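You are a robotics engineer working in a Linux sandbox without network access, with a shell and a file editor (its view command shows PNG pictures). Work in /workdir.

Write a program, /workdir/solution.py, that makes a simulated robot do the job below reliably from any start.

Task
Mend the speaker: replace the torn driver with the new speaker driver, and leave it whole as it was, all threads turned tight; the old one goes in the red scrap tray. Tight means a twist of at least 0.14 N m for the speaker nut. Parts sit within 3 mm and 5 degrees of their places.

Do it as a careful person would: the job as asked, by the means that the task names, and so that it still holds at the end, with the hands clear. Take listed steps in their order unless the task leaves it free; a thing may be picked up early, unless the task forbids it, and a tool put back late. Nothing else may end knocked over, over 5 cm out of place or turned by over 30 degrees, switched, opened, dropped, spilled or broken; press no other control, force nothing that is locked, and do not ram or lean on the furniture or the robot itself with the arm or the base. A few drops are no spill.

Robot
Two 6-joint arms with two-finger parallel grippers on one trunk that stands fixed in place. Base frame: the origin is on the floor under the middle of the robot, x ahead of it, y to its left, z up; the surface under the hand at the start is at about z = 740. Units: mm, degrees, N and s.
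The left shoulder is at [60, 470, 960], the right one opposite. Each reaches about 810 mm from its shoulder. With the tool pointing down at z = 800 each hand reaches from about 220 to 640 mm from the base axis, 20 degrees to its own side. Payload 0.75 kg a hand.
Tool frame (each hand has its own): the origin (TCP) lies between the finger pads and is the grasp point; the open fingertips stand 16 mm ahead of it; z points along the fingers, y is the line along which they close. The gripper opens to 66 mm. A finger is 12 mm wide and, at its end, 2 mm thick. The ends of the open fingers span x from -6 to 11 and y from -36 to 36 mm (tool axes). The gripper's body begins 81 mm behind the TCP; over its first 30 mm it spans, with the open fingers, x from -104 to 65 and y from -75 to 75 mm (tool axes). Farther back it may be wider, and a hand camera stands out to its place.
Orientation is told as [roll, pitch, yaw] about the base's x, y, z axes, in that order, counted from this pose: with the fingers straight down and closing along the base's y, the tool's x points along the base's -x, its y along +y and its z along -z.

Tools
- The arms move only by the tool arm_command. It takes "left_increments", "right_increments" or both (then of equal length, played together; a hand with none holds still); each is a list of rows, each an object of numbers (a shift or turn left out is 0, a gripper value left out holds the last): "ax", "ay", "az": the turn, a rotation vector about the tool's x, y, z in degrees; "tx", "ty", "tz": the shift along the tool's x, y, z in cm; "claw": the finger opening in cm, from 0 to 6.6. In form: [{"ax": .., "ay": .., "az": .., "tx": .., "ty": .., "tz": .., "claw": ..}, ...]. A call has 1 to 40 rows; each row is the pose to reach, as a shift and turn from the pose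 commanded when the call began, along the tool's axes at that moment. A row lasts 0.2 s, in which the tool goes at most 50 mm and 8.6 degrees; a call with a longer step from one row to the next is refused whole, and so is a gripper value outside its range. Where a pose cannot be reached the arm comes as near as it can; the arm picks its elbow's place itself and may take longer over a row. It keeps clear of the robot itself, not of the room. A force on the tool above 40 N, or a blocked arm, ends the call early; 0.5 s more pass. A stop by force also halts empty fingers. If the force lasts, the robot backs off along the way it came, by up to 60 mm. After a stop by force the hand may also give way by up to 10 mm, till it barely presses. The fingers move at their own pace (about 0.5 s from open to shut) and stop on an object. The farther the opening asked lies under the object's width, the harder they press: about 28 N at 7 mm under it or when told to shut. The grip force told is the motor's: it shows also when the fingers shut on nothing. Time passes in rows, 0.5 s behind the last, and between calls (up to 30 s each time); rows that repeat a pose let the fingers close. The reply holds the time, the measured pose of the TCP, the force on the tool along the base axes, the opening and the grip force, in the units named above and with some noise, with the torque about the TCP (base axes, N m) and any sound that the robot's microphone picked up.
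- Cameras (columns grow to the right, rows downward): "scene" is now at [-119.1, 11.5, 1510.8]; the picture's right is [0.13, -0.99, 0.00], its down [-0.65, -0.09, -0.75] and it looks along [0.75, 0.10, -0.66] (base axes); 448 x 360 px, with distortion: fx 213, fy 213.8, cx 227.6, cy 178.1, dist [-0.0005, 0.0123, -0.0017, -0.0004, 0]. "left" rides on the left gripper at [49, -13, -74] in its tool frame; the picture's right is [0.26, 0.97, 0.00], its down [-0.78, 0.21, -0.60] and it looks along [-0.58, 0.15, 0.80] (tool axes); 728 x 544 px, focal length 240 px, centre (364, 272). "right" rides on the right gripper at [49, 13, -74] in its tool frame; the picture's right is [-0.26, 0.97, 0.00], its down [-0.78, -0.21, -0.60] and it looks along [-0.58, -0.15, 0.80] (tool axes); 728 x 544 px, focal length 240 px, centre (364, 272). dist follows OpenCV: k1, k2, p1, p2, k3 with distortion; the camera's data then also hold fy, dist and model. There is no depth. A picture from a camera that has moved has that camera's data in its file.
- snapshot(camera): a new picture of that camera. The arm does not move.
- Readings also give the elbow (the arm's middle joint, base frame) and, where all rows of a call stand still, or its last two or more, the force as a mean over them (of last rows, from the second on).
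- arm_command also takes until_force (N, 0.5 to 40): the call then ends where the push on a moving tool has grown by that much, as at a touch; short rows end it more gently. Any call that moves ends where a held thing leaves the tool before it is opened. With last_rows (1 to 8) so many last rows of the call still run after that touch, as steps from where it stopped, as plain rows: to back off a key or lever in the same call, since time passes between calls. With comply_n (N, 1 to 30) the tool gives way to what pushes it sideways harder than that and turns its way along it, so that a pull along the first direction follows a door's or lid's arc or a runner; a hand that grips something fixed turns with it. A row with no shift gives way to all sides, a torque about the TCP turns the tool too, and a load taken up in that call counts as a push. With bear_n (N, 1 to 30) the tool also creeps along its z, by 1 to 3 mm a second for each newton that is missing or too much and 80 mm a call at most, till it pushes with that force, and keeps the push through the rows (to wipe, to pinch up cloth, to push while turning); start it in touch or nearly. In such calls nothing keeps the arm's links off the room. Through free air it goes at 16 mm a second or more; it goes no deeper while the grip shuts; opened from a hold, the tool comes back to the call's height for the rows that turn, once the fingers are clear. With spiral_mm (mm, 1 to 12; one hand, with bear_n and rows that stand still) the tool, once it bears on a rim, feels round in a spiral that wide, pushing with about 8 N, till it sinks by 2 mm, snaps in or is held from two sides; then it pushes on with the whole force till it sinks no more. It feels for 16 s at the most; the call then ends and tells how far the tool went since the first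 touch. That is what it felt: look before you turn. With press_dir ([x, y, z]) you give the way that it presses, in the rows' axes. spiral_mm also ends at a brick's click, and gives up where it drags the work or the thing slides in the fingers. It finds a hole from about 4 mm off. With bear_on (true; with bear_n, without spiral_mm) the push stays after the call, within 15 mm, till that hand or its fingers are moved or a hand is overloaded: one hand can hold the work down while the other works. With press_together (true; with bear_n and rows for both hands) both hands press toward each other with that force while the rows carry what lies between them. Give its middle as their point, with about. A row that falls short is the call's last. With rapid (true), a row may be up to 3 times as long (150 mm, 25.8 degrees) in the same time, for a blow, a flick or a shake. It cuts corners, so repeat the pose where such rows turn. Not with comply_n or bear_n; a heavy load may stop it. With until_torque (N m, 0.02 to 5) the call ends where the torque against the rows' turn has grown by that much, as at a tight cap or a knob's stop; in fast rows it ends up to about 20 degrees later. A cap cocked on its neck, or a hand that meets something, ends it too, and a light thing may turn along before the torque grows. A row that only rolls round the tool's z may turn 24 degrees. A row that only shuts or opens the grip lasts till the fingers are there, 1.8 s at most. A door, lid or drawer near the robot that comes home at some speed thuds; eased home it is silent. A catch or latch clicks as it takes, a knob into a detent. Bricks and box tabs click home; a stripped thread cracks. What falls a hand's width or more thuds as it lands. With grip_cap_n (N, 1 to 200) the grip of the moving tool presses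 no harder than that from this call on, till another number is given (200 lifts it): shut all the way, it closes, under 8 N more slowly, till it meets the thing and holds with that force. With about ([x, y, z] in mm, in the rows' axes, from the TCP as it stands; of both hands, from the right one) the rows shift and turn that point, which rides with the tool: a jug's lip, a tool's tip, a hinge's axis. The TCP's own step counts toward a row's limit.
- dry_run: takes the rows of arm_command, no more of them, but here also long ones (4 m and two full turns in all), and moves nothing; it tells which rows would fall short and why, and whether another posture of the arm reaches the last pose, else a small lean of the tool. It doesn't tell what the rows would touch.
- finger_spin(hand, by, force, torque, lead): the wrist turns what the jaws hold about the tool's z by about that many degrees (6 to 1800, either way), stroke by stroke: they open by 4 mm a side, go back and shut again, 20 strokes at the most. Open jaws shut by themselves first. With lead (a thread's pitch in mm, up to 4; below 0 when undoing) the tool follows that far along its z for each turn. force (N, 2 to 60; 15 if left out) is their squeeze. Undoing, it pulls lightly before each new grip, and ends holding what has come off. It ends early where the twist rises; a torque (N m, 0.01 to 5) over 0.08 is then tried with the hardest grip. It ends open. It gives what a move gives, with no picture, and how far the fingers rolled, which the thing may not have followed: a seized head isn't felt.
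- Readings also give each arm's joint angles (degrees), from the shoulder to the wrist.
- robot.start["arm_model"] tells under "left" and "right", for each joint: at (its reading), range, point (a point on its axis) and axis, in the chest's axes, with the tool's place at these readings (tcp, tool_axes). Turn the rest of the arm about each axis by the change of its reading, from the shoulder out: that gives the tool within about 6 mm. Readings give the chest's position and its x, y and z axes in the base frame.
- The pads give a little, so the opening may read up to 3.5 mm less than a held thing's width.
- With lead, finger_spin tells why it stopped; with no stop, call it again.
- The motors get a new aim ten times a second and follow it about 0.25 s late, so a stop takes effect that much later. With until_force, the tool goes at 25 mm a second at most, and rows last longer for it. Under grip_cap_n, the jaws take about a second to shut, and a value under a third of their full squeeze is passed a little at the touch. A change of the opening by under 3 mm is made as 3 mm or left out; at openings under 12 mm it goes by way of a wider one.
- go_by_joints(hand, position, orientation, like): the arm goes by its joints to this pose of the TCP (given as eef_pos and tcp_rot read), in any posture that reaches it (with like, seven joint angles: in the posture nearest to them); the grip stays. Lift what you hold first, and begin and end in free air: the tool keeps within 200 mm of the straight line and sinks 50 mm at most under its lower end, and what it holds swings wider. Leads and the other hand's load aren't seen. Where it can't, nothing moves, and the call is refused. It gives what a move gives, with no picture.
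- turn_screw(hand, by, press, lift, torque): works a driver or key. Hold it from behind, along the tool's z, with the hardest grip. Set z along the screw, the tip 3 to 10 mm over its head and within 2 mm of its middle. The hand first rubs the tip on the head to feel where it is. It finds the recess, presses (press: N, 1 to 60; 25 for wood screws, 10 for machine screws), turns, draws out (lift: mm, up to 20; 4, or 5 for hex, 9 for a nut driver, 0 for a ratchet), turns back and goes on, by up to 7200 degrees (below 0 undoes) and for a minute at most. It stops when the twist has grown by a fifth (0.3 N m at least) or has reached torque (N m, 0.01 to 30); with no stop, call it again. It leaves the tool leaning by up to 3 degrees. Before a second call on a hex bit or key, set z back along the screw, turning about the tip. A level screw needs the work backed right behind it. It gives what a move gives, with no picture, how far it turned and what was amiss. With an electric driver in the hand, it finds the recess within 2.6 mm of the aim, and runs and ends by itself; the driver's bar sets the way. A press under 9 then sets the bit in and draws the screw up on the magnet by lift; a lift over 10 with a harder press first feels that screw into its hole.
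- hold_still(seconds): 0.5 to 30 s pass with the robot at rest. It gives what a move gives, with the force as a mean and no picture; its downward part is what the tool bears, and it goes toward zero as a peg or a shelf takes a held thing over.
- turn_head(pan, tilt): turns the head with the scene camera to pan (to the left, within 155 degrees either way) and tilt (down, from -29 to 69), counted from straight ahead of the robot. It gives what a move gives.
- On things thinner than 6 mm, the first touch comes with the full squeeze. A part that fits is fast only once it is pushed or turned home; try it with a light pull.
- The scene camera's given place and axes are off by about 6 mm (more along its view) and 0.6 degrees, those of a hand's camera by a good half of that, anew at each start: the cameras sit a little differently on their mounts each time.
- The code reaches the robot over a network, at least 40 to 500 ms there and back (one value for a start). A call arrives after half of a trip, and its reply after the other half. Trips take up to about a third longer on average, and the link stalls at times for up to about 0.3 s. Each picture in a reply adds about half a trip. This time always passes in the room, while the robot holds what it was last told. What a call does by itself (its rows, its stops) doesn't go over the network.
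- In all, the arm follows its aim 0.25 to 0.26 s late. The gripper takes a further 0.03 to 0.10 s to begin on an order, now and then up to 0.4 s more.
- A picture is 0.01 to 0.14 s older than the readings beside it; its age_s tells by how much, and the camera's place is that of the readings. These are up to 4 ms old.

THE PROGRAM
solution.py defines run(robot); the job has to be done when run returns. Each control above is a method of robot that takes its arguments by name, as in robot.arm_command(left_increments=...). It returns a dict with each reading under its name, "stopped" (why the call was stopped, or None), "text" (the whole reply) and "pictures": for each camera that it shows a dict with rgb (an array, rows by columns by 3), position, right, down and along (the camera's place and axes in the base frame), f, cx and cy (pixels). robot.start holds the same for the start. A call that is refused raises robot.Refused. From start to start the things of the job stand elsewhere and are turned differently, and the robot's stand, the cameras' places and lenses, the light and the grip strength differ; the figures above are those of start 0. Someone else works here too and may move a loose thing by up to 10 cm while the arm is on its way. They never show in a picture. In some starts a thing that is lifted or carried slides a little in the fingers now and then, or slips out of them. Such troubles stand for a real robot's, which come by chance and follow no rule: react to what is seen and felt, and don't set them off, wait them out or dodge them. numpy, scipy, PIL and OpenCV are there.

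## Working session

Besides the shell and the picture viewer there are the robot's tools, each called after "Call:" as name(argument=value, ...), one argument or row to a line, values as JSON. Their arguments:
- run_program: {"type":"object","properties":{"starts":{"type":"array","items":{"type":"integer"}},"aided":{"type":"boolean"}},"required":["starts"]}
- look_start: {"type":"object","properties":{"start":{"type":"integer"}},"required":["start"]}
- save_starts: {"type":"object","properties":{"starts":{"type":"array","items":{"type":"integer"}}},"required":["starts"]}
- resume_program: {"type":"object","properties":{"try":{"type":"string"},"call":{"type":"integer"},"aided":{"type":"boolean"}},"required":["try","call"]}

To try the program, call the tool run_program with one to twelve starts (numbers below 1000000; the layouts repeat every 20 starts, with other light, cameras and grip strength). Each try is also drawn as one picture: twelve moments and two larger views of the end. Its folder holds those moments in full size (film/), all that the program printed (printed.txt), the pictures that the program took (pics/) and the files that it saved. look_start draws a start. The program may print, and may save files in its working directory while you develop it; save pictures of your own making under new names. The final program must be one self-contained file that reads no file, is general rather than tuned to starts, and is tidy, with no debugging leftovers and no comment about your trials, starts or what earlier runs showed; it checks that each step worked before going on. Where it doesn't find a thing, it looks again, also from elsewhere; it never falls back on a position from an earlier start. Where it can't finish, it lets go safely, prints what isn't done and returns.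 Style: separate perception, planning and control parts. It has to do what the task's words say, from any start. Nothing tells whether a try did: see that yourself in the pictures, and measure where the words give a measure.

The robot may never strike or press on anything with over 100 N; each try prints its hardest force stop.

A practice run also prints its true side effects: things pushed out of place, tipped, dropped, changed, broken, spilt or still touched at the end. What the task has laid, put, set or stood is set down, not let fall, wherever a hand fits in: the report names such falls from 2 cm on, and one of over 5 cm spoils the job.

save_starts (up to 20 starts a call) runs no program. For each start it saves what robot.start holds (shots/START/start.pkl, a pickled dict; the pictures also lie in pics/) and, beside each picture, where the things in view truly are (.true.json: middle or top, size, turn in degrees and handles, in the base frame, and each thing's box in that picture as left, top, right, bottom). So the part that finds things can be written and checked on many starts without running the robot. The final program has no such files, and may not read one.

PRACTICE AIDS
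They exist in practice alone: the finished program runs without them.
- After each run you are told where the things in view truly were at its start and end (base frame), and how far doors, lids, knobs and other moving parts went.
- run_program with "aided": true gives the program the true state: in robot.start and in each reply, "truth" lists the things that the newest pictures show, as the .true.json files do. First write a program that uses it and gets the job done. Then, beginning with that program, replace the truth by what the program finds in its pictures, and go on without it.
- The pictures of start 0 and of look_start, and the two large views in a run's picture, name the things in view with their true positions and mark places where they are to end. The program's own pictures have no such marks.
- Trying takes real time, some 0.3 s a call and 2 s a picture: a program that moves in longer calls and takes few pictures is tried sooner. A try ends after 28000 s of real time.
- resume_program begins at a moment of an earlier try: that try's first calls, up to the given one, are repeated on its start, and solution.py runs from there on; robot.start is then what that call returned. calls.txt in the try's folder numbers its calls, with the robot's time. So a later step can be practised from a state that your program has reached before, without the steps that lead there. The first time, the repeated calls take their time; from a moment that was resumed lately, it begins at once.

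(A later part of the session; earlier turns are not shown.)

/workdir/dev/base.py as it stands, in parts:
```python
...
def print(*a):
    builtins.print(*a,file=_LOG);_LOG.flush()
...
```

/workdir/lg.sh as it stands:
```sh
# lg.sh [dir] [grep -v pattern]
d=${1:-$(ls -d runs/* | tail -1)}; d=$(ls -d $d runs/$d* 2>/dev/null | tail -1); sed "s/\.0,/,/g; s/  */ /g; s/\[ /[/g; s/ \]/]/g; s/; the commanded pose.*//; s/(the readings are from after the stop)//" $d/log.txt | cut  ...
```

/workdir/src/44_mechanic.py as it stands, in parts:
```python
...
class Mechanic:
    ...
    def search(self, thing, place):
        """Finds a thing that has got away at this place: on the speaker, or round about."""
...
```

```bash
cd /workdir; ls runs | tail -12; cat sl.sh cl.sh; sh cl.sh 031_start27 'STEP 14' 'STEP 15' 330 | head -50
```

```text
025_start9
026_start12
027_start12
028_start13
028_start5
029_start13
030_start24
030_start29
031_start20
031_start27
031_start37
031_start39
# short log
sh lg.sh $1 | grep -v '^ [lr] #' | grep -v '^ at \|^ settle\|proud\|XERR' | grep -v '^SEE.*share=\(0\.[789]\|1\).*surprise [0-9]$\|^SEE.*share=\(0\.[6789]\|1\).*held \[-\?[01]\.[0-9]* -\?0\.[0-9]* -\?[01]\.' | cut -c1-${2:-190}
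# cl.sh run 'from regex' 'to regex' [width]
d=$(ls -d runs/$1* | tail -1)
sed -n "/$2/,/$3/p" $d/log.txt | sed "s/\.0\([ ,>]\)/\1/g; s/  */ /g; s/\[ /[/g; s/ \]/]/g; s/ t=[0-9.]*//; s/<body/<b/; s/<clamp/<c/; s/{'rapid': True}/R/; s/{'until_torque': \([0-9.]*\)}/UT\1/; s/{'rapid': True, 'until_torque': \([0-9.]*\)}/RUT\1/; s/(the readings are from after the stop)//" | grep -v '^ at \|^ settle' | cut -c1-${4:-250}
==== STEP 14 putting the speaker back call 641 real 2565 cpu 75
 l #642 n=26 p=[335.1 468.6 997.1] q6=2 lag=[0.5 -0.1 -1.4 -1.4 0.5 0.7] F=[0.3 -0.1 -3.4] T=[-0.02 -0.08 0.09] w=65.9 g=0 <b 353 97 789 y-101 t0>
 r #643 n=24 p=[339. 63.9 897.8] q6=-21 lag=[0.4 -0.3 -0.8 1. -0.2 -0.4] F=[-4.3 -7.2 -0.2] T=[0.04 -0.04 -0.05] w=65.9 g=0.1 <b 353 97 789 y-101 t0>
SEE 109 r speaker n=101 share=0.98 step [-0.9 0.7 1.6 -0.1 -0.2 -0.2] surprise 2
 r #645 n=3 p=[342.2 97.7 849.] q6=-19 lag=[0.2 -0.7 0.2 0.6 -0.5 0.3] F=[-5.4 -8.8 -0.4] T=[-0.02 -0.04 0.08] w=65.9 g=0 <b 353 97 789 y-101 t0>
SEE 110 r speaker n=66 share=1.00 step [-0.9 -0.6 0.4 -0.3 0.2 -0.1] surprise 3
 r #647 n=21 p=[342.9 96.8 846.9] q6=-19 lag=[0.1 -1.7 0.5 0.3 -0.4 -0.1] F=[0.7 1. -0.4] T=[0.07 -0.02 -0.02] w=65.9 g=0 <b 353 97 789 y-101 t0>
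 r #648 n=21 p=[342. 99. 864.1] q6=-19 lag=[-0. 0.2 -0.1 -0. -0.2 0.] F=[-4.2 -6.2 -0.7] T=[0.05 -0.04 -0.01] w=65.9 g=0.2 <b 353 97 789 y-101 t0>
 r #649 n=35 p=[343.9 101.4 800.5] q6=-21 lag=[-0. -0.4 0.8 0.2 -0.1 -0.] F=[2.4 3. -1.3] T=[-0.13 0.01 0.] w=65.9 g=0.1 <b 353 97 789 y-101 t0>
 r #650 n=2 p=[343.9 102.3 800.6] q6=-20 lag=[-0. -0.1 0.2 0. 0.1 -0.1] F=[-1.1 -1.5 0.1] T=[0.32 -0.17 -0.07] w=55.9 g=29.2 heard: pop <b 353 97 789 y-101 t0>
SEE 111 r speaker n=38 share=0.74 held [-1.5 -0.1 -0. -0.1 0.2 -0.]
 r #652 n=23 p=[345.6 100.3 804.3] q6=-20 lag=[0.2 -2.4 -0.9 0.2 -0.1 -0.1] F=[5.8 11.7 -10.8] T=[-0.04 0.01 -0.01] w=55.9 g=28.9 <b 355 95 793 y-102 t1>
TROUBLE the speaker did not come up 
 r #653 n=2 p=[345. 100.5 804.7] q6=-20 lag=[0. -1.3 -1. -0.2 -0.5 0.] F=[-3. -2.4 -9.3] T=[0.08 -0.09 -0.03] w=55.9 g=28.8 <b 354 95 793 y-102 t1>
 r #654 n=3 p=[341.3 94.1 806.] q6=-20 lag=[0. -4.3 -2. -0.3 0.2 0.6] F=[7. 14.2 -17.7] T=[0.1 -0.02 0.06] w=55.9 g=29.1 <b 350 89 795 y-101 t3>
TROUBLE the speaker is out of reach 
 r #655 n=2 p=[342.3 96.3 808.1] q6=-20 lag=[0. -1.4 -0.5 -0. -0.2 0.] F=[6.5 12.7 -11.8] T=[-0.06 0.03 -0.04] w=55.9 g=29.6 <b 351 91 797 y-102 t2>
 r #656 n=3 p=[341.6 95.6 824.3] q6=-19 lag=[0. -4.1 0.4 -0.2 -1.2 0.4] F=[8.9 16.6 -16.1] T=[0.09 -0.04 0.06] w=55.9 g=28.9 <b 350 90 813 y-101 t4>
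TROUBLE the speaker is out of reach 
 r #657 n=2 p=[342.8 97. 825.] q6=-19 lag=[-0. -1.4 -0.6 0.2 -0.2 -0.3] F=[9.6 17.2 -12.8] T=[-0.08 -0.01 -0.03] w=55.9 g=28.7 <b 351 91 814 y-102 t3>
 r #658 n=3 p=[339.3 90.6 828.7] q6=-19 lag=[0. 0. 0. 0. 0. 0.] F=[1.1 2.7 -4.6] T=[-0.05 0.05 0.] w=55.9 g=29 stopped in row 3 (right hand): the arm was blocked <b 348 84 818 y-102 t6>
TROUBLE the right hand was stopped 
 r #659 n=2 p=[340.9 93.4 833.] q6=-19 lag=[-0. -1.3 -0.3 0.1 -0.2 0.] F=[-3.4 -6.7 -8.7] T=[0.1 -0.09 -0.04] w=55.9 g=28.5 <b 349 87 822 y-102 t5>
 r #660 n=3 p=[341.7 92. 850.9] q6=-18 lag=[0. -3.4 -0.7 0.3 -0.3 0.3] F=[3.7 8.1 -11.7] T=[0.09 -0.06 0.05] w=55.9 g=29.2 <b 350 86 840 y-102 t6>
TROUBLE the speaker is out of reach 
 r #661 n=2 p=[342.8 94.2 854.2] q6=-18 lag=[-0. -1.4 -0.3 0.1 -0.3 -0.1] F=[-1.5 -2.9 -9.2] T=[0.11 -0.03 0.] w=55.9 g=28.5 <b 351 88 843 y-102 t5>
 r #662 n=3 p=[344.1 95.2 882.2] q6=-18 lag=[0. -2.6 -0.5 0. -0.2 0.5] F=[2.9 5. -11.2] T=[0.07 -0.06 0.06] w=55.9 g=28.7 <b 353 89 871 y-102 t5>
TROUBLE the speaker is out of reach 
 r #663 n=26 p=[343.8 76.6 836.7] q6=-16 lag=[0. 0. 0. 0. 0. 0.] F=[-3.8 -7.3 -7.1] T=[0.02 -0.12 -0.06] w=55.9 g=29.4 stopped in row 3 (right hand): the force on the tool passed its limit at 44 N  <b 352 70 825 y-104 t2>
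```

```bash
cd /workdir; ls runs/031_start27; tail -30 runs/031_start27/printed.txt | cut -c1-400; grep -n 'pop\|snap' runs/03*/log.txt runs/02[89]*/log.txt | cut -c1-330
```

```text
calls.txt
ck00.pkl
ck01.pkl
ck02.pkl
ck03.pkl
ck04.pkl
ck05.pkl
ck06.pkl
ck07.pkl
ck08.pkl
ck09.pkl
ck10.pkl
ck11.pkl
ck12.pkl
ck13.pkl
ck14.pkl
film
film.png
log.txt
pics
printed.txt
see001.jpg
see002.jpg
see003.jpg
see004.jpg
see005.jpg
see006.jpg
see007.jpg
see008.jpg
see009.jpg
see010.jpg
see011.jpg
see012.jpg
see013.jpg
see014.jpg
see015.jpg
see016.jpg
see017.jpg
see018.jpg
see019.jpg
see020.jpg
see021.jpg
see022.jpg
see023.jpg
see024.jpg
see025.jpg
see026.jpg
see027.jpg
see028.jpg
see029.jpg
see030.jpg
see031.jpg
see032.jpg
see033.jpg
see034.jpg
see035.jpg
see036.jpg
see037.jpg
see038.jpg
see039.jpg
see040.jpg
see041.jpg
see042.jpg
see043.jpg
see044.jpg
see045.jpg
see046.jpg
see047.jpg
see048.jpg
see049.jpg
see050.jpg
see051.jpg
see052.jpg
see053.jpg
see054.jpg
see055.jpg
see056.jpg
see057.jpg
see058.jpg
see059.jpg
see060.jpg
see061.jpg
see062.jpg
see063.jpg
see064.jpg
see065.jpg
see066.jpg
see067.jpg
see068.jpg
see069.jpg
see070.jpg
see071.jpg
see072.jpg
see073.jpg
see074.jpg
see075.jpg
see076.jpg
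see077.jpg
see078.jpg
see079.jpg
see080.jpg
see081.jpg
see082.jpg
see083.jpg
see084.jpg
see085.jpg
see086.jpg
see087.jpg
see088.jpg
see089.jpg
see090.jpg
see091.jpg
see092.jpg
see093.jpg
see094.jpg
see095.jpg
see096.jpg
see097.jpg
see098.jpg
see099.jpg
see100.jpg
see101.jpg
see102.jpg
see103.jpg
see104.jpg
see105.jpg
see106.jpg
see107.jpg
see108.jpg
see109.jpg
see110.jpg
see111.jpg
solution.py
start.pkl
A nut is turned tight with 0.21 N m.
A nut is turned tight with 0.22 N m.
While letting go, there is no place within reach for the speaker.
While letting go, the right hand was stopped.
Stopped, as the speaker is out of reach. Not done: putting the speaker back; drawing the hands back.
runs/030_start24/log.txt:101:  l #71 t=183.2 n=2 p=[353.7  99.9 825.6] q6=114 lag=[ 0.  -1.6 -1.1  0.7 -0.9  0. ] F=[-4.1  4.8 -7.7] T=[-0.1  -0.06  0.08] w=55.1 g=32.9  heard: pop <body 347.0 105.0 789.0 y-89.0 t0> <grille 348.0 104.0 821.0 y-89.0 t0>
runs/030_start24/log.txt:862:  l #565 t=1554.2 n=14 p=[324.7 123.2 832.5] q6=142 lag=[-0.1  0.6  0.3 -0.1 -0.4 -0.2] F=[-0.1 -0.9  8.3] T=[0.16 0.03 0.05] w=55.1 g=33.6  heard: snap <body 314.0 131.0 789.0 y-89.0 t0> <grille 314.0 131.0 817.0 y-89.0 t0>
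runs/030_start29/log.txt:81:  l #55 t=143.0 n=2 p=[351.8  93.  824.6] q6=113 lag=[-0.  -1.7 -1.2  0.8 -1.1 -0.2] F=[-1.9  5.  -7.5] T=[ 0.09  0.14 -0.11] w=55.2 g=33.1  heard: pop <body 358.0 90.0 789.0 y-91.0 t0> <grille 359.0 89.0 821.0 y-91.0 t0>
runs/031_start20/log.txt:97:  l #67 t=172.9 n=2 p=[355.9 100.5 823.3] q6=115 lag=[ 0.2 -1.  -0.6  0.4 -0.6  0.1] F=[-2.5  3.  -3.8] T=[ 0.05 -0.01  0.04] w=54.9 g=28.7  heard: pop <body 360.0 96.0 789.0 y-90.0 t0> <grille 360.0 95.0 820.0 y-90.0 t0>
runs/031_start27/log.txt:84:  l #59 t=145.9 n=2 p=[359.5  96.7 833. ] q6=118 lag=[-0.2 -1.6 -1.6  1.  -0.9 -0.1] F=[-6.3  7.  -7.3] T=[-0.01  0.02 -0.1 ] w=55.1 g=28.9  heard: pop <body 371.0 92.0 789.0 y-90.0 t0> <grille 374.0 87.0 829.0 y-90.0 t2>
runs/031_start27/log.txt:989:  l #636 t=1661.1 n=2 p=[343.6 100.6 821.7] q6=134 lag=[ 0.1  2.8  1.7 -0.3  0.2 -0.1] F=[ 1.7 -1.6 23.1] T=[0.18 0.54 0.04] w=55.1 g=28.7  heard: snap <body 353.0 97.0 789.0 y-101.0 t0> <grille 353.0 97.0 817.0 y-102.0 t0>
runs/031_start27/log.txt:1011:  r #650 t=1699.2 n=2 p=[343.9 102.3 800.6] q6=-20 lag=[-0.  -0.1  0.2  0.   0.1 -0.1] F=[-1.1 -1.5  0.1] T=[ 0.32 -0.17 -0.07] w=55.9 g=29.2  heard: pop <body 353.0 97.0 789.0 y-101.0 t0>
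runs/031_start37/log.txt:86:  l #66 t=167.7 n=2 p=[356.4  86.8 832.9] q6=120 lag=[ 0.2 -1.4 -0.9  0.5 -0.9  0.2] F=[-2.5  4.3 -7.3] T=[ 0.   -0.05  0.04] w=55.2 g=32.7  heard: pop <body 360.0 87.0 789.0 y-92.0 t0> <grille 363.0 82.0 828.0 y-92.0 t1>
runs/031_start37/log.txt:848:  l #566 t=1681.0 n=2 p=[331.4 107.8 820. ] q6=147 lag=[ 0.1  2.2  1.3 -0.2  0.4  0.4] F=[ 1.2  0.1 17.7] T=[ 0.01  0.2  -0.09] w=55.2 g=32.6  heard: snap <body 337.0 100.0 789.0 y-93.0 t0> <grille 337.0 100.0 817.0 y-93.0 t0>
runs/031_start39/log.txt:93:  r #66 t=173.6 n=3 p=[363.1  49.5 776.4] q6=-125 lag=[ 0.2  4.   2.1 -0.9 -1.8 -0.1] F=[-2.4 -7.7 30.3] T=[0.1  0.2  0.45] w=55.8 g=32.8  heard: pop <body 365.0 100.0 789.0 y-90.0 t0> <grille 365.0 100.0 820.0 y-90.0 t0>
runs/031_start39/log.txt:767:  l #504 t=1415.5 n=14 p=[326.  108.  822.4] q6=153 lag=[-0.   0.7  0.3 -0.1 -0.3 -0.1] F=[0.2 0.  6. ] T=[0.05 0.01 0.03] w=55.1 g=33.1  heard: snap <body 329.0 106.0 789.0 y-81.0 t0> <grille 329.0 106.0 817.0 y-81.0 t0>
runs/028_start13/log.txt:96:  l #70 t=174.7 n=2 p=[342.4  85.8 822.2] q6=115 lag=[ 0.  -2.1 -1.2  0.7 -0.7 -0.1] F=[ -1.    1.6 -19. ] T=[ 0.04  0.34 -0.08] w=55.1  heard: pop <body 344.0 89.0 789.0 y-91.0 t0> <grille 344.0 89.0 817.0 y-91.0 t0>
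runs/028_start5/log.txt:88:  l #65 t=152.1 n=2 p=[354.5  88.2 827.2] q6=118 lag=[ 0.1 -1.3 -1.6  0.9 -0.8 -0.4] F=[-4.6  5.6 -7.3] T=[-0.03 -0.06 -0.02] w=55.2  heard: pop <body 359.0 88.0 789.0 y-90.0 t0> <grille 360.0 88.0 820.0 y-90.0 t0>
runs/028_start5/log.txt:685:  l #494 t=1267.2 n=2 p=[331.3  60.2 825.3] q6=141 lag=[ 0.   2.8  1.5  0.1  0.  -0.1] F=[ 2.1 -2.3 19.8] T=[ 0.1   0.5  -0.01] w=55.2  heard: snap <body 335.0 61.0 789.0 y-97.0 t0> <grille 335.0 61.0 817.0 y-96.0 t0>
```

```bash
cd /workdir; sh cl.sh 031_start27 'STEP 13' 'STEP 14' 330 | tail -32; echo; sh cl.sh 031_start27 'STEP 1 ' 'STEP 2 ' 330
```

```text
 l #617 n=11 p=[434.5 88.1 866.] q6=131 lag=[-0.2 0.8 0.6 -0. -0.3 -0.3] F=[0. -0.9 1.6] T=[0. 0.07 0.08] w=55.1 g=28.9 <b 353 97 789 y-101 t0> <grille 444 83 862 y-97 t1>
SEE 103 l grille n=64 share=0.86 held [0. -0. -0. -0. 0.2 0.]
SEE 104 l speaker n=79 share=0.80 step [7.5 0.5 -0.6 0.1 0.5 -4.2] surprise 3
 l #619 n=2 p=[406.4 85.5 861.9] q6=130 lag=[0.1 -1.4 1.1 -0.1 -0.5 -0.5] F=[6.6 -6.1 -2.4] T=[-0.01 0.07 0.08] w=55.1 g=29.4 <b 353 97 789 y-101 t0> <grille 416 81 856 y-102 t1>
 l #620 n=19 p=[402.5 90.9 860.] q6=129 lag=[-0.1 0. -0.8 -0. -0.1 -0.] F=[0.7 -1.8 -1.] T=[0. -0.06 0.03] w=55.1 g=29.5 <b 353 97 789 y-101 t0> <grille 412 86 855 y-102 t1>
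SEE 105 l grille n=64 share=0.84 held [0. -0. 0. 0. -0. -0.]
SEE 106 l speaker n=30 share=0.93 step [-0.5 0.1 -0.7 -0. -0. -0.2] surprise 2
 l #622 n=6 p=[341.7 103. 862.1] q6=134 lag=[0.2 0.8 -0.2 0.1 -0.5 0.2] F=[2. -0.2 0.4] T=[0.06 0.01 -0.1] w=55.1 g=29.4 <b 353 97 789 y-101 t0> <grille 351 99 857 y-102 t1>
 l #623 n=19 p=[339.9 105.2 857.8] q6=134 lag=[-0. 0.2 -1.2 0. 0.1 -0.1] F=[-1. 0.5 -2.1] T=[-0.01 -0.07 -0.02] w=55.1 g=29.2 <b 353 97 789 y-101 t0> <grille 349 101 852 y-102 t1>
 l #624 n=19 p=[343.2 101.9 859.7] q6=134 lag=[0. -0. -0.3 0. 0. -0.1] F=[0.1 0.4 -1.5] T=[0.03 0.07 0.03] w=55.1 g=28.7 <b 353 97 789 y-101 t0> <grille 352 98 854 y-102 t0>
 l #625 n=20 p=[342.5 104.5 847.] q6=134 lag=[0.1 -0.2 -0.1 0. 0.2 0.1] F=[1.9 -2.8 -2.1] T=[0.01 -0.04 0.02] w=55.1 g=29.1 <b 353 97 789 y-101 t0> <grille 352 101 841 y-102 t1>
STAGE 33 (0, 0) [-1.1 3.7 26. 0.9 0.6 -0.] [1.9 -2.8 -2.1] true [3.7 1.7 24.] yaw -102 tilt 1 body [353, 97, 789.0] -101 0
 l #626 n=20 p=[342. 106. 837.9] q6=134 lag=[0.2 -0.2 -0.2 -0. -0. 0.] F=[0.2 2.4 -3.] T=[-0.11 -0.08 0.02] w=55.1 g=28.5 <b 353 97 789 y-101 t0> <grille 351 102 832 y-102 t2>
STAGE 24 (0, 0) [-1.6 5.1 16.8 1.1 0.8 0.2] [0.2 2.4 -3.] true [4.5 2.9 15.] yaw -102 tilt 2 body [353, 97, 789.0] -101 0
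 l #627 n=20 p=[342. 105.2 829.8] q6=134 lag=[0.1 -0.2 0. 0.1 -0.2 -0.2] F=[0.6 1.6 -2.6] T=[-0.08 -0.08 0.1] w=55.1 g=28.5 <b 353 97 789 y-101 t0> <grille 351 101 824 y-102 t1>
STAGE 15 (0, 0) [-1.6 4.3 8.7 1.1 0.7 0.2] [0.6 1.6 -2.6] true [3.5 2.7 7.] yaw -102 tilt 1 body [353, 97, 789.0] -101 0
 l #628 n=14 p=[343.6 100.9 823.5] q6=134 lag=[0. 0.9 0.3 -0.1 -0.1 -0.2] F=[-2.3 3.8 4.5] T=[-0.15 0.19 0.13] w=55.1 g=29.4 <b 353 97 789 y-101 t0> <grille 353 97 818 y-102 t0>
 l #629 n=2 p=[343.7 100.7 823.3] q6=134 lag=[0. 1.1 0.5 -0.1 -0.1 -0.2] F=[0.9 -0.9 9.3] T=[0.16 0.53 0.04] w=55.1 g=28.4 <b 353 97 789 y-101 t0> <grille 353 97 818 y-102 t0>
 l #630 n=2 p=[343.6 100.7 823.2] q6=134 lag=[0.1 1.4 0.6 -0.2 0.1 -0.1] F=[-0.6 0. 10.7] T=[0.1 0.47 0.08] w=55.1 g=28.6 <b 353 97 789 y-101 t0> <grille 353 97 818 y-102 t0>
 l #631 n=2 p=[343.6 100.7 823.1] q6=134 lag=[0.1 1.7 0.8 -0.2 0.1 -0.1] F=[1.1 -0.7 12.8] T=[0.21 0.36 0.06] w=55.1 g=28.9 <b 353 97 789 y-101 t0> <grille 353 97 818 y-102 t0>
 l #632 n=2 p=[343.7 100.7 823.] q6=134 lag=[0. 1.9 1. -0.2 0. -0.2] F=[-1.3 1.3 14.8] T=[-0.04 0.29 0.09] w=55.1 g=28.9 <b 353 97 789 y-101 t0> <grille 353 97 818 y-102 t0>
 l #633 n=2 p=[343.8 100.7 822.8] q6=134 lag=[0. 2.1 1.2 -0.2 0.1 -0.2] F=[0.6 -0.4 16.] T=[-0.01 0.34 0.05] w=55.1 g=29.4 <b 353 97 789 y-101 t0> <grille 353 97 818 y-101 t0>
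 l #634 n=2 p=[343.8 100.8 822.6] q6=134 lag=[0.1 2.4 1.3 -0.2 0.1 -0.2] F=[1.1 -2.1 18.1] T=[0.05 0.31 0.09] w=55.1 g=29 <b 353 97 789 y-101 t0> <grille 353 97 818 y-101 t0>
 l #635 n=2 p=[343.9 101.1 822.4] q6=134 lag=[0.1 2.6 1.6 -0.2 -0. -0.1] F=[-1.7 1.2 19.9] T=[-0.05 0.04 0.14] w=55.1 g=28.8 <b 353 97 789 y-101 t0> <grille 353 97 818 y-102 t0>
 l #636 n=2 p=[343.6 100.6 821.7] q6=134 lag=[0.1 2.8 1.7 -0.3 0.2 -0.1] F=[1.7 -1.6 23.1] T=[0.18 0.54 0.04] w=55.1 g=28.7 heard: snap <b 353 97 789 y-101 t0> <grille 353 97 817 y-102 t0>
 l #637 n=3 p=[343.8 100.6 822.3] q6=134 lag=[0. 0.1 0.2 -0.1 -0.3 -0.2] F=[0.3 0.5 -2.7] T=[0.05 -0.18 0.15] w=55.1 g=28.7 <b 353 97 789 y-101 t0> <grille 353 97 817 y-102 t0>
 l #638 n=2 p=[343.2 101.7 822.6] q6=134 lag=[0.1 0.1 -0.1 -0.1 -0.2 0.1] F=[-0.9 1. -0.7] T=[0.03 -0.02 -0.04] w=65.9 g=0.1 <b 353 97 789 y-101 t0> <grille 353 97 817 y-102 t0>
 l #639 n=6 p=[342.4 102.9 867.2] q6=134 lag=[0.1 -0.9 -0.2 -0.1 -0.1 0.] F=[0.8 -0.1 -3.2] T=[-0.06 -0.07 -0.07] w=65.9 g=0.1 <b 353 97 789 y-101 t0> <grille 353 97 817 y-102 t0>
 l #640 n=1 p=[344.2 102. 854.6] q6=134 lag=[-0.3 1.2 0. 0.3 -0.1 -0.3] F=[-0.3 -1.4 1.1] T=[0.04 0.01 -0.01] w=65.9 g=0 <b 353 97 789 y-101 t0> <grille 353 97 817 y-102 t0>
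SEE 107 l speaker n=66 share=1.00 step [0.8 -0.8 1.7 -0.4 0.2 0.2] surprise 4
SEE 108 l grille n=66 share=1.00 part [0. 0.1 0.6 0.3 0.4 0.]
==== STEP 14 putting the speaker back call 641 real 2565 cpu 75

==== STEP 1 bringing the speaker within reach of both hands call 8 real 28 cpu 7
 l #9 n=14 p=[342.4 469.5 1002.8] q6=-1 lag=[0.4 -0.4 0.4 -1. 0.7 0.6] F=[4.6 -0.7 0.6] T=[0.02 -0.06 0.07] w=65.9 g=0 <b 521 -102 789 y-87 t0>
 r #10 n=18 p=[503.8 -125.4 901.3] q6=-67 lag=[-0.1 -0.2 -0.6 0.5 -0. -0.6] F=[-6.5 -3.8 0.1] T=[0. -0.01 -0.07] w=65.9 g=0 <b 521 -102 789 y-87 t0>
SEE 3 r speaker n=64 share=0.95 step [1.2 -0.4 1.6 -0.1 0.1 0.2] surprise 1
 r #12 n=3 p=[506.4 -95.4 852.] q6=-66 lag=[0. -0.3 -0.3 0.4 -0.4 0.1] F=[-3.8 -4.3 1.1] T=[-0.07 0. 0.11] w=65.9 g=0 <b 521 -102 789 y-87 t0>
SEE 4 r speaker n=65 share=0.98 step [-0.4 -0.2 -0.3 -0.1 0.2 -0.1] surprise 1
 r #14 n=20 p=[507.3 -97.8 852.] q6=-66 lag=[0. -0.8 -0.4 0. -0.1 0.4] F=[0. -0.6 -0.3] T=[-0.03 0. -0.03] w=65.9 g=0.1 <b 521 -102 789 y-87 t0>
 r #15 n=20 p=[509.2 -95.3 858.1] q6=-66 lag=[-0.1 -0.3 -0.4 0.1 0.5 -0.1] F=[6.5 5.3 -0.5] T=[-0.02 0.12 -0.02] w=65.9 g=0 <b 521 -102 789 y-87 t0>
 r #16 n=19 p=[510.1 -94.7 863.3] q6=-66 lag=[-0.1 0.2 -0.3 0. 0.4 0.] F=[5.3 4.4 0.3] T=[0. 0.08 -0.04] w=65.9 g=0.1 <b 521 -102 789 y-87 t0>
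 r #17 n=35 p=[509.7 -95.2 800.1] q6=-69 lag=[-0. -0.3 0.5 0.1 -0.7 -0.1] F=[-3.9 -1.5 0.8] T=[0. 0.07 -0.03] w=65.9 g=0 <b 521 -102 789 y-87 t0>
 r #18 n=2 p=[510. -95.3 800.8] q6=-69 lag=[0. 0. 0.1 0.1 -0.1 0.] F=[-0.2 -0.2 -0.6] T=[0.06 0.16 -0.03] w=55.9 g=29 <b 521 -102 790 y-87 t0>
SEE 5 r speaker n=44 share=0.66 held [-0.6 0. -0. 0.1 0. 0.2]
 r #20 n=23 p=[511.1 -96.1 813.5] q6=-68 lag=[0.1 -1.6 -0.4 0.4 -0.4 -0.1] F=[0.5 -0.1 -8.3] T=[-0.06 -0.03 -0.01] w=55.9 g=29.1 <b 522 -103 802 y-87 t0>
 r #21 n=15 p=[357.6 98.3 824.1] q6=-36 lag=[0. -0.2 0.2 1.5 -0.8 -0.6] F=[0.7 1.2 -4.6] T=[-0.07 0.03 -0.07] w=55.9 g=28.9 <b 371 93 813 y-90 t2>
SEE 6 r speaker n=43 share=0.79 held [0. -0.1 -0. 0.1 -0. 0.]
 r #23 n=9 p=[356. 96.4 801.5] q6=-37 lag=[-0.4 -0.2 -0.6 0.7 -0.6 -0.6] F=[-3.5 -1.6 -2.9] T=[-0.42 0.1 0.03] w=55.9 g=28.7 <b 369 91 790 y-90 t1>
 r #24 n=3 p=[356.2 96.4 801.] q6=-37 lag=[-0.2 1.4 0.3 -0.3 0.2 -0.1] F=[-1.9 -1.6 6.5] T=[-0.11 0.13 0.01] w=55.9 g=29.2 <b 370 91 790 y-90 t1>
 r #25 n=2 p=[353.8 91.6 789.5] q6=-37 lag=[0. -0.4 -1.3 0. 0.5 -0.2] F=[6.8 8.8 -2.7] T=[-0.03 0.03 0.06] w=65.9 g=0 <b 370 91 789 y-90 t0>
 r #26 n=9 p=[352.4 86.2 851.] q6=-35 lag=[0.2 -0.5 -1.8 -0.2 0.4 0.4] F=[-0.7 0.4 -2.3] T=[0.05 -0.02 0.04] w=65.9 g=0.2 <b 370 91 789 y-90 t0>
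 r #27 n=3 p=[350.1 82.7 892.] q6=-33 lag=[0.2 -0.8 -1.6 -0.2 0.4 0.2] F=[0.2 0.7 -3.4] T=[0.05 -0.01 0.07] w=65.9 g=0.1 <b 370 91 789 y-90 t0>
SEE 7 r speaker n=57 share=0.95 step [-0.6 -2.4 0.2 -0.4 0.3 -0.3] surprise 2
==== STEP 2 taking the grille off call 28 real 111 cpu 11
```

```bash
cd /workdir; cat > dev/lifts.py <<'E'
import glob,re,numpy as np
for f in sorted(glob.glob('runs/0[23]*/log.txt')):
    L=open(f).read().split('\n');step=''
    for i,l in enumerate(L):
        if l.startswith('==== STEP'): step=l.split()[2]
        if re.match(r'SEE \d+ [lr] speaker .* held',l):
            a=L[i-1];b=L[i+1]
            if ' n=2 ' in a and ' #' in b:
                p=lambda s:np.array(re.search(r'p=\[([^\]]*)',s).group(1).split(),float)
                side=b.strip()[0];sh=np.array([60,470 if side=='l' else -470])
                print(f[5:17],step,side,'reach',np.linalg.norm(p(a)[:2]-sh).round(),'rise',(p(b)-p(a)).round(1),re.search(r'lag=.*?T=',b).group(0))
E
python3 dev/lifts.py; cat dev/plancheck.py; sed -n 1,60p src/20_camera.py
```

```text
021_start12/ 1 l reach 478.0 rise [  1.9  -2.2 -15.1] lag=[ 0.4  0.1 -0.  -0.1 -0.3  0.3] F=[-0.4  0.1 -5.3] T=
025_start12/ 1 l reach 476.0 rise [  2.2  -2.9 -15.2] lag=[ 0.3  0.1 -0.2 -0.2 -0.5  0.2] F=[-0.1  1.4 -2.2] T=
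027_start12/ 14 l reach 472.0 rise [ 1.  -1.6 16.8] lag=[ 0.  -0.8 -0.4 -0.1  0.   0.1] F=[ 1.5 -2.  -7.1] T=
027_start12/ 14 l reach 454.0 rise [ -0.9   0.4 -14.4] lag=[ 0.3  0.5 -0.5 -0.1  0.1  0.3] F=[ 1.   0.3 -1.8] T=
028_start13/ 1 l reach 497.0 rise [-0.7 -0.3 13.6] lag=[-0.1 -1.1 -0.5  0.1 -0.1 -0.1] F=[ 1.8 -1.2 -7.5] T=
028_start5/l 1 l reach 474.0 rise [ 0.  -0.7 14.3] lag=[-0.  -1.  -0.6 -0.1  0.   0.1] F=[ 0.3 -0.7 -8.8] T=
028_start5/l 14 l reach 490.0 rise [ 1.  -2.9 15.7] lag=[-0.2 -1.1 -0.3  0.3  0.1 -0.2] F=[ 2.2 -3.7 -9.1] T=
030_start24/ 1 l reach 531.0 rise [ 1.5 -1.2 15.3] lag=[ 0.  -1.1 -0.4 -0.1  0.3  0.1] F=[ 1.9 -2.8 -7.7] T=
030_start24/ 4 l reach 489.0 rise [ 1.2 -1.6 17.2] lag=[ 0.1 -0.7 -0.4 -0.2  0.2  0. ] F=[ 0.3 -1.2 -7.4] T=
030_start24/ 14 l reach 440.0 rise [ 1.  -1.1 15.6] lag=[ 0.1 -0.8 -0.3 -0.2  0.   0.3] F=[ 1.7 -1.8 -8.1] T=
030_start29/ 1 l reach 551.0 rise [-1.5 -0.1 14.4] lag=[-0.2 -1.2 -0.6  0.1 -0.4 -0.1] F=[-0.5  2.4 -8.6] T=
031_start20/ 1 l reach 530.0 rise [ 1.2 -0.6 14.8] lag=[ 0.  -1.1 -0.6 -0.1  0.3 -0. ] F=[ 6.5 -2.8 -8.1] T=
031_start27/ 1 r reach 586.0 rise [ 1.1 -0.8 12.7] lag=[ 0.1 -1.6 -0.4  0.4 -0.4 -0.1] F=[ 0.5 -0.1 -8.3] T=
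031_start27/ 14 r reach 639.0 rise [ 1.7 -2.   3.7] lag=[ 0.2 -2.4 -0.9  0.2 -0.1 -0.1] F=[  5.8  11.7 -10.8] T=
031_start37/ 1 l reach 527.0 rise [ 2.4 -1.5 15.9] lag=[ 0.  -1.1 -0.3 -0.1  0.1  0.3] F=[ 4.8 -2.8 -7.9] T=
031_start37/ 14 l reach 457.0 rise [ 1.5 -2.8 17.6] lag=[-0.1 -0.7 -0.4  0.   0.2 -0.5] F=[ 1.9 -3.5 -8.5] T=
031_start39/ 1 l reach 506.0 rise [ 0.2  0.6 15.1] lag=[ 0.1 -1.  -0.6 -0.1 -0.3  0.1] F=[-0.4  1.  -8.8] T=
031_start39/ 14 l reach 454.0 rise [ 0.4 -0.6 15.5] lag=[ 0.  -0.7 -0.8 -0.1  0.3 -0. ] F=[-0.6  0.2 -9.5] T=
exec(open('/workdir/dev/env.py').read())
import builtins
class R: pass
def calls(): return 0
def P(p): return None if p is None else (tuple(int(v) for v in p.p[:2]),round(p.yaw))
for i in (map(int,sys.argv[1:]) if sys.argv[1:] else range(20)):
    r=R();r.start=start(i);T=truths(i);L,Rr=Hand(r,'left'),Hand(r,'right');kit=Kit()
    b=T['work board'];s=T['speaker body'];d=T['speaker driver'];t=T['scrap tray']
    kit.speaker.pose=Pose.level([*s['centre'][:2],BOARD],90+wrap(s['yaw']-90,180));kit.spare.pose=Pose.level([*d['centre'][:2],BOARD]);kit.tray.pose=Pose.level([*t['centre'][:2],TABLE],t['yaw'])
    bench=Bench.__new__(Bench);bench.kit=kit
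    x, y = np.meshgrid(np.arange(200, 680, CELL), np.arange(-330, 600, CELL), indexing="ij");bench.cells=np.dstack([x, y, np.full(x.shape, BOARD)])
    loc=Pose.level(b['centre'],b['yaw']+90).local(bench.cells);bench.free=np.uint8((loc[...,0]>-265)&(loc[...,0]<77-30)&(np.abs(loc[...,1])<305))
    work=bench.work_place();out=[f"{i} w{P(work)[0]}"];t0=time.time()
    def lean(c): return round(np.degrees(np.arccos(abs(c.grip.R[2,2]))))
    def C(h,th,tg,into=False):
        c=plan_carry(kit,h,th,tg,into);return f"{h.side[0]}{lean(c)}" if c else 'FAIL'
    blocked=work_footprints(kit,work);H=[L,Rr]
    def hand_on(th,near,fp=()):
        try: h,pl=plan_handing(bench,H,th,L,near,fp)
        except TypeError: out.append('FAIL '+th.name);return
        out.append(f"{th.name[:3]} {P(th.pose)[0] if th.pose else ''}>{P(pl)[0]}{'' if pl.yaw else 'X'} {'' if h.held else C(h,th,pl)}");th.pose=pl
    if touches(kit.spare,blocked) or not can_take(kit,L,kit.spare,kit.spare.pose): hand_on(kit.spare,kit.spare.pose.p[:2],blocked)
    out.append('spk '+(C(L,kit.speaker,work) if plan_carry(kit,L,kit.speaker,work) else C(Rr,kit.speaker,work)));kit.speaker.pose=work
    def aside(part,off,lean=0):
        kit.set_seated(part,False);L.held=part;L.hold=grip_pose(part,0,lean).inverse();hand_on(part,work.apply([*off,0])[:2]);L.held=None
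    aside(kit.grille,(0,-110),-22);aside(kit.nuts[0],(-70,88));aside(kit.nuts[1],(70,88));aside(kit.plate,(200,-60))
    for x in(-27.,27.): kit.set_well(x);out.append(C(Rr,kit.torn,kit.tray.pose.raised(4)))
    kit.set_seated(kit.torn,False)
    for part in(kit.spare,kit.plate,*kit.nuts,kit.grille):
        if C(L,part,work@part.seat,True)=='FAIL': hand_on(part,RELAY_PLACE)
        out.append(C(L,part,work@part.seat,True));kit.set_seated(part,True)
    print('|'.join(out).replace(', ',','),round(time.time()-t0,1))


# =============================================================================
# Perception: cameras
# =============================================================================

MIRROR = np.array([1.0, -1.0, 1.0])

# Edges of the +y finger in the tool's frame, y counted from half the opening:
# the two ends, a point in the material beside the edge, and the number of samples.
FINGER_EDGES = [
    ((-3.24, 0.64, 9.11), (-21.98, 5.81, -43.19), (3.4, 1.7, -2.9), 16),
    ((6.03, 0.02, 15.89), (0.87, -0.05, 15.76), (3.4, 1.7, -2.9), 4),
    ((8.57, 2.65, 16.30), (18.02, 21.73, -29.45), (3.4, 1.7, -2.9), 16),
    ((14.51, 7.67, -55.75), (1.51, 7.38, -55.85), (1.3, 6.9, -61.9), 6),
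    ((9.95, 6.36, -40.62), (7.48, 4.26, -25.70), (21.7, 19.6, -39.0), 8),
    ((15.13, 7.25, -48.15), (10.06, 6.58, -42.74), (21.7, 19.6, -39.0), 4),
    ((-18.02, 7.67, -65.13), (-18.11, 7.61, -59.15), (1.3, 6.9, -61.9), 4),
]
FINGER_PARTS = [
    [(-1, 0, 16), (8.5, 0, 16), (-1, 2.6, 16), (8.5, 2.6, 16), (-23, 6, -45), (15, 6, -45),
     (19, 23, -31), (-23, 27, -45)],
    [(19, 20, -29), (29, 30, -42), (29, 30, -56), (22, 8, -48), (22, 8, -70), (-23, 6, -43),
     (-23, 6, -80), (-23, 60, -80), (27, 60, -70), (27, 60, -45)],
]


def sample(image, pixels):
    pixels = np.asarray(pixels, np.float32)
    return cv2.remap(image, pixels[..., 0], pixels[..., 1], cv2.INTER_LINEAR, borderMode=cv2.BORDER_REPLICATE)


def peaks(profiles, places):
    """Where each row of profiles is highest, between its samples, and how high."""
    best = np.clip(profiles.argmax(axis=1), 1, len(places) - 2)
    before, top, after = (profiles[np.arange(len(best)), best + k] for k in (-1, 0, 1))
    part = np.clip(0.5 * (before - after) / np.minimum(before - 2 * top + after, -1e-9), -1, 1)
    return places[best] + part * (places[1] - places[0]), top


class Lens:
    """A pinhole camera; its frame has x to the right, y down and z along the view."""

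    def __init__(self, picture):
        self.f, self.centre = float(picture["f"]), np.array([picture["cx"], picture["cy"]], float)
        self.size = np.array(picture["rgb"].shape[1::-1])

    def project(self, camera, points):
        seen = camera.local(points)
        return seen[..., :2] / np.maximum(seen[..., 2:], 1.0) * self.f + self.centre

    def rays(self, camera, pixels):
        flat = (np.asarray(pixels, float) - self.centre) / self.f
        return np.concatenate([flat, np.ones_like(flat[..., :1])], axis=-1) @ camera.R.T

    def on_level(self, camera, pixels, height):
        rays = self.rays(camera, pixels)
        return camera.p + rays * (height - camera.p[2]) / np.minimum(rays[..., 2:], -1e-3)

    def inside(self, pixels, margin=4):
```

```bash
cd /workdir; cat src/10_geometry.py; cat src/26_survey.py
```

```text
"""Mend the speaker: open it, swap the torn driver for the new one and close it again.

Units are mm, degrees, N and s; places are in the robot's base frame.
"""
import cv2
import numpy as np
from scipy.optimize import least_squares
from scipy.spatial import ConvexHull
from scipy.spatial.transform import Rotation

# =============================================================================
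# Geometry
# =============================================================================

UP = np.array([0.0, 0.0, 1.0])
TOOL_DOWN = np.diag([-1.0, 1.0, -1.0])


class Trouble(Exception):
    """A step did not work."""


class Slipped(Trouble):
    """A thing has left the fingers at this place."""

    def __init__(self, thing, place):
        super().__init__(f"the {thing.name} slipped out of the fingers")
        self.thing, self.place = thing, place


def unit(v):
    v = np.asarray(v, float)
    return v / np.maximum(np.linalg.norm(v, axis=-1, keepdims=True), 1e-12)


def turn(vector):
    """Rotation matrix of a rotation vector in degrees."""
    return cv2.Rodrigues(np.radians(np.asarray(vector, float)))[0]


def turn_vector(matrix):
    return Rotation.from_matrix(matrix).as_rotvec(degrees=True)


def wrap(angle, period=360.0):
    return (angle + period / 2) % period - period / 2


class Pose:
    """A rigid placement: position p and axes R (as columns)."""

    def __init__(self, p=(0, 0, 0), R=None):
        self.p = np.array(p, float)
        self.R = np.eye(3) if R is None else np.array(R, float)

    @staticmethod
    def level(p, yaw=0.0):
        return Pose(p, turn(UP * yaw))

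    @property
    def yaw(self):
        return float(np.degrees(np.arctan2(self.R[1, 0], self.R[0, 0])))

    @property
    def tilt(self):
        return float(np.degrees(np.arccos(min(1.0, abs(self.R[2, 2])))))

    def __matmul__(self, other):
        return Pose(self.p + self.R @ other.p, self.R @ other.R)

    def inverse(self):
        return Pose(-self.R.T @ self.p, self.R.T)

    def apply(self, points):
        return np.asarray(points, float) @ self.R.T + self.p

    def local(self, points):
        return (np.asarray(points, float) - self.p) @ self.R

    def shifted(self, by):
        return Pose(self.p + by, self.R)

    def raised(self, by):
        return self.shifted(UP * by)

    def spun(self, by):
        return Pose(self.p, turn(UP * by) @ self.R)

    def moved(self, step):
        """Shifted by step[:3] and turned about its own origin by step[3:], in the outer axes."""
        return Pose(self.p + step[:3], turn(step[3:]) @ self.R)

    def step_to(self, other):
        return np.r_[other.p - self.p, turn_vector(other.R @ self.R.T)]


def tool_pose(p, yaw=0.0, lean=0.0):
    """Fingers down, turned by yaw; lean swings them forward, away from the camera's side."""
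    return Pose(p, turn(UP * yaw) @ turn([0, -lean, 0]) @ TOOL_DOWN)


class Solid:
    """A convex body, used to tell what it hides from a camera and what comes near it."""

    def __init__(self, corners, margin=0.0):
        self.planes = ConvexHull(np.asarray(corners, float)).equations - [0, 0, 0, margin]

    @staticmethod
    def box(half_x, half_y, bottom, top, margin=0.0):
        return Solid([(x, y, z) for x in (-half_x, half_x) for y in (-half_y, half_y)
                      for z in (bottom, top)], margin)

    @staticmethod
    def drum(radius, bottom, top, margin=0.0):
        angles = np.radians(np.arange(0, 360, 30))
        return Solid([(radius * np.cos(a), radius * np.sin(a), z) for a in angles
                      for z in (bottom, top)], margin)

    def gaps(self, pose, points):
        """About how far these points lie outside the body."""
        return (pose.local(points) @ self.planes[:, :3].T + self.planes[:, 3]).max(axis=-1)

    def hides(self, pose, eye, points):
        eye, points = pose.local(eye), pose.local(points)
        start = self.planes[:, :3] @ eye + self.planes[:, 3]
        rate = (points - eye) @ self.planes[:, :3].T
        rate[np.abs(rate) < 1e-9] = 1e-9
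        crossing = -start / rate
        enter = np.where(rate < 0, crossing, 0.0).max(axis=1)
        leave = np.where(rate > 0, crossing, 1.0).min(axis=1)
        return np.maximum(enter, 0.0) < np.minimum(leave, 1.0)


class Chain:
    """Kinematics of one arm, from the model that the robot tells."""

    JOINTS = [0, 1, 3, 4, 5, 6]

    def __init__(self, start, side):
        model = start["arm_model"][side]
        chest = Pose(start["chest position"], np.array(start["chest axes"], float).T)
        self.rest = np.array(model["at"], float)[self.JOINTS]
        self.limits = np.array(model["range"], float)[self.JOINTS]
        self.points = chest.apply(np.array(model["point"])[self.JOINTS])
        self.axes = unit(np.array(model["axis"])[self.JOINTS] @ chest.R.T)
        u, _, v = np.linalg.svd(chest.R @ np.array(model["tool_axes"]).T)
        self.tool = Pose(chest.apply(model["tcp"]), u @ v)
        self.shoulder = self.points[1]

    def forward(self, q):
        """The tool's pose and how it changes (mm, degrees) per degree of each joint."""
        R, p = np.eye(3), np.zeros(3)
        points, axes = np.zeros((6, 3)), np.zeros((6, 3))
        for i in range(6):
            points[i], axes[i] = R @ self.points[i] + p, R @ self.axes[i]
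            R = R @ turn(self.axes[i] * (q[i] - self.rest[i]))
            p = points[i] - R @ self.points[i]
        tool = Pose(p, R) @ self.tool
        return tool, np.vstack([np.radians(np.cross(axes, tool.p - points).T), axes.T])

    def pose(self, q):
        return self.forward(q)[0]

    def solve(self, pose, seed):
        """Joint angles near the seed for this pose, or None if there are none."""
        q = np.array(seed, float)
        for _ in range(40):
            tool, jacobian = self.forward(q)
            error = tool.step_to(pose)
            if np.abs(error).max() < 2e-3:
                return q
            step = np.linalg.solve(jacobian.T @ jacobian + 1e-4 * np.eye(6), jacobian.T @ error)
            q += step * min(1.0, 20.0 / np.abs(step).max())
        return None

    def wrist(self, pose):
        """The way from the shoulder to the wrist with the tool in this pose."""
        return pose.p - pose.R[:, 2] * np.linalg.norm(self.tool.p - self.points[4]) - self.shoulder

    def posture(self, pose):
        """The elbow-up posture for this pose, or None if it is out of reach."""
        wrist = self.wrist(pose)
        heading = np.degrees(np.arctan2(wrist[1], wrist[0])) * np.sign(self.axes[0, 2])
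        seed = np.array([heading, 20.0, 85.0, 0.0, 70.0, 0.0])
        twist = turn_vector(self.pose(seed).R.T @ pose.R)[2]
        seed[5] = twist * np.sign(self.axes[5] @ self.tool.R[:, 2])
        q = self.solve(pose, seed)
        if q is not None:
            q[[3, 5]] = wrap(q[[3, 5]])
        return q

    def slack(self, q):
        """Degrees that this posture keeps from the nearest joint limit."""
        if q is None:
            return -np.inf
        return float(min((q - self.limits[:, 0]).min(), (self.limits[:, 1] - q).min()))


# =============================================================================
# Perception: keeping track of the things and of the arms' misreading
# =============================================================================

MISREADING = np.array([1.5, 1.5, 2.0, 3.0, 3.0, 2.5])    # of each joint, in degrees
DRIFT = np.array([0.012, 0.015, 0.015, 0.02, 0.02, 0.015])  # its change over a degree of travel
LEVEL = [0, 1, 5]                                        # the steps open to a thing that stands
FIT_ERROR = np.array([0.25, 0.25, 0.6, 0.4, 0.4, 0.1])   # of a match, at the thing's top


class Survey:
    """A Kalman filter over each joint's misreading and each standing thing's x, y and yaw.

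    Things stand level on known heights, so each look at one also tells how the arm is misread.
    """

    def __init__(self, hands, things):
        self.hands, self.things = hands, things
        self.slots = {hand: 6 * k + np.arange(6) for k, hand in enumerate(hands)}
        self.slots.update({thing: 6 * len(hands) + 3 * k + np.arange(3) for k, thing in enumerate(things)})
        self.doubt = np.diag(np.r_[np.tile(MISREADING ** 2, len(hands)), np.zeros(3 * len(things))])
        self.postures = {hand: hand.q.copy() for hand in hands}

    def follow(self, hand):
        """Allows for the misreading having changed with the posture."""
        travel = np.abs(hand.q - self.postures[hand])
        travel[1:5] += 0.5 * travel[1:].max()
        slot = self.slots[hand]
        self.doubt[slot, slot] += DRIFT ** 2 * travel
        self.postures[hand] = hand.q.copy()

    def distrust(self, hand):
        """Allows for the misreading being other than was thought."""
        slot = self.slots[hand]
        self.doubt[slot, slot] += 0.3 * MISREADING ** 2

    def carried(self, hand, point):
        """The step that each degree of misreading gives to a point that rides with the hand."""
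        tool, jacobian = hand.chain.forward(hand.q + hand.offset)
        jacobian[:3] += np.radians(np.cross(jacobian[3:].T, point - tool.p).T)
        slopes = np.zeros((6, len(self.doubt)))
        slopes[:, self.slots[hand]] = jacobian
        return slopes

    def apparent(self, hand, thing):
        """How each unknown moves the thing as the hand's camera sees it."""
        slopes = -self.carried(hand, thing.pose.p)
        slopes[LEVEL, self.slots[thing]] = 1.0
        return slopes

    def spread(self, hand, thing):
        """The covariance of the step from where the camera should see the thing to where it does."""
        slopes, errors = self.apparent(hand, thing), np.diag(FIT_ERROR)
        errors[:3, 3:] = np.radians(np.cross(errors[3:, 3:], -0.8 * thing.height * UP).T)
        return slopes @ self.doubt @ slopes.T + errors @ errors.T

    def place(self, thing, pose, error, hand=None):
        """Starts a thing afresh at a pose, which may have been told by a hand."""
        thing.pose = Pose.level(pose.p, pose.yaw)
        change = np.eye(len(self.doubt))
        change[self.slots[thing]] = self.carried(hand, pose.p)[LEVEL] if hand else 0.0
        self.doubt = change @ self.doubt @ change.T
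        self.loosen(thing, error)

    def face(self, thing, yaw):
        """Of a long thing's two like ends, counts as its front the one that points nearer to yaw."""
        thing.pose = Pose.level(thing.pose.p, yaw + wrap(thing.pose.yaw - yaw, 180.0))

    def loosen(self, thing, error):
        """Allows for the thing having shifted by about error mm, and turned to match."""
        slot = self.slots[thing]
        self.doubt[slot, slot] += np.square([error, error, 0.0 if thing.round else min(0.7 * error, 20.0)])

    def swing(self, thing, pivot, angle):
        """Allows for the thing having turned by about this angle round a point."""
        step = angle * np.r_[np.radians(np.cross(UP, thing.pose.p - pivot))[:2], 1.0]
        self.doubt[np.ix_(self.slots[thing], self.slots[thing])] += np.outer(step, step)

    def learn(self, hand, thing, match):
        """Takes in a match from the picture that this hand has just taken."""
        seen = hand.pose.inverse() @ match.pose
        total = np.zeros(len(self.doubt))
        for _ in range(3):
            slopes = self.apparent(hand, thing)
            step = thing.pose.step_to(hand.pose @ seen) + slopes @ total
            gain = self.doubt @ slopes.T @ np.linalg.inv(np.eye(6) + match.weight @ self.spread(hand, thing))
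            change = gain @ (match.weight @ step + match.pull) - total
            self.shift(change)
            total += change
        self.doubt -= gain @ match.weight @ slopes @ self.doubt
        self.doubt = (self.doubt + self.doubt.T) / 2

    def shift(self, change):
        for hand in self.hands:
            hand.offset = hand.offset + change[self.slots[hand]]
        for thing in self.things:
            if thing.pose is not None:
                x, y, yaw = change[self.slots[thing]]
                thing.pose = thing.pose.moved(np.array([x, y, 0, 0, 0, yaw]))
```

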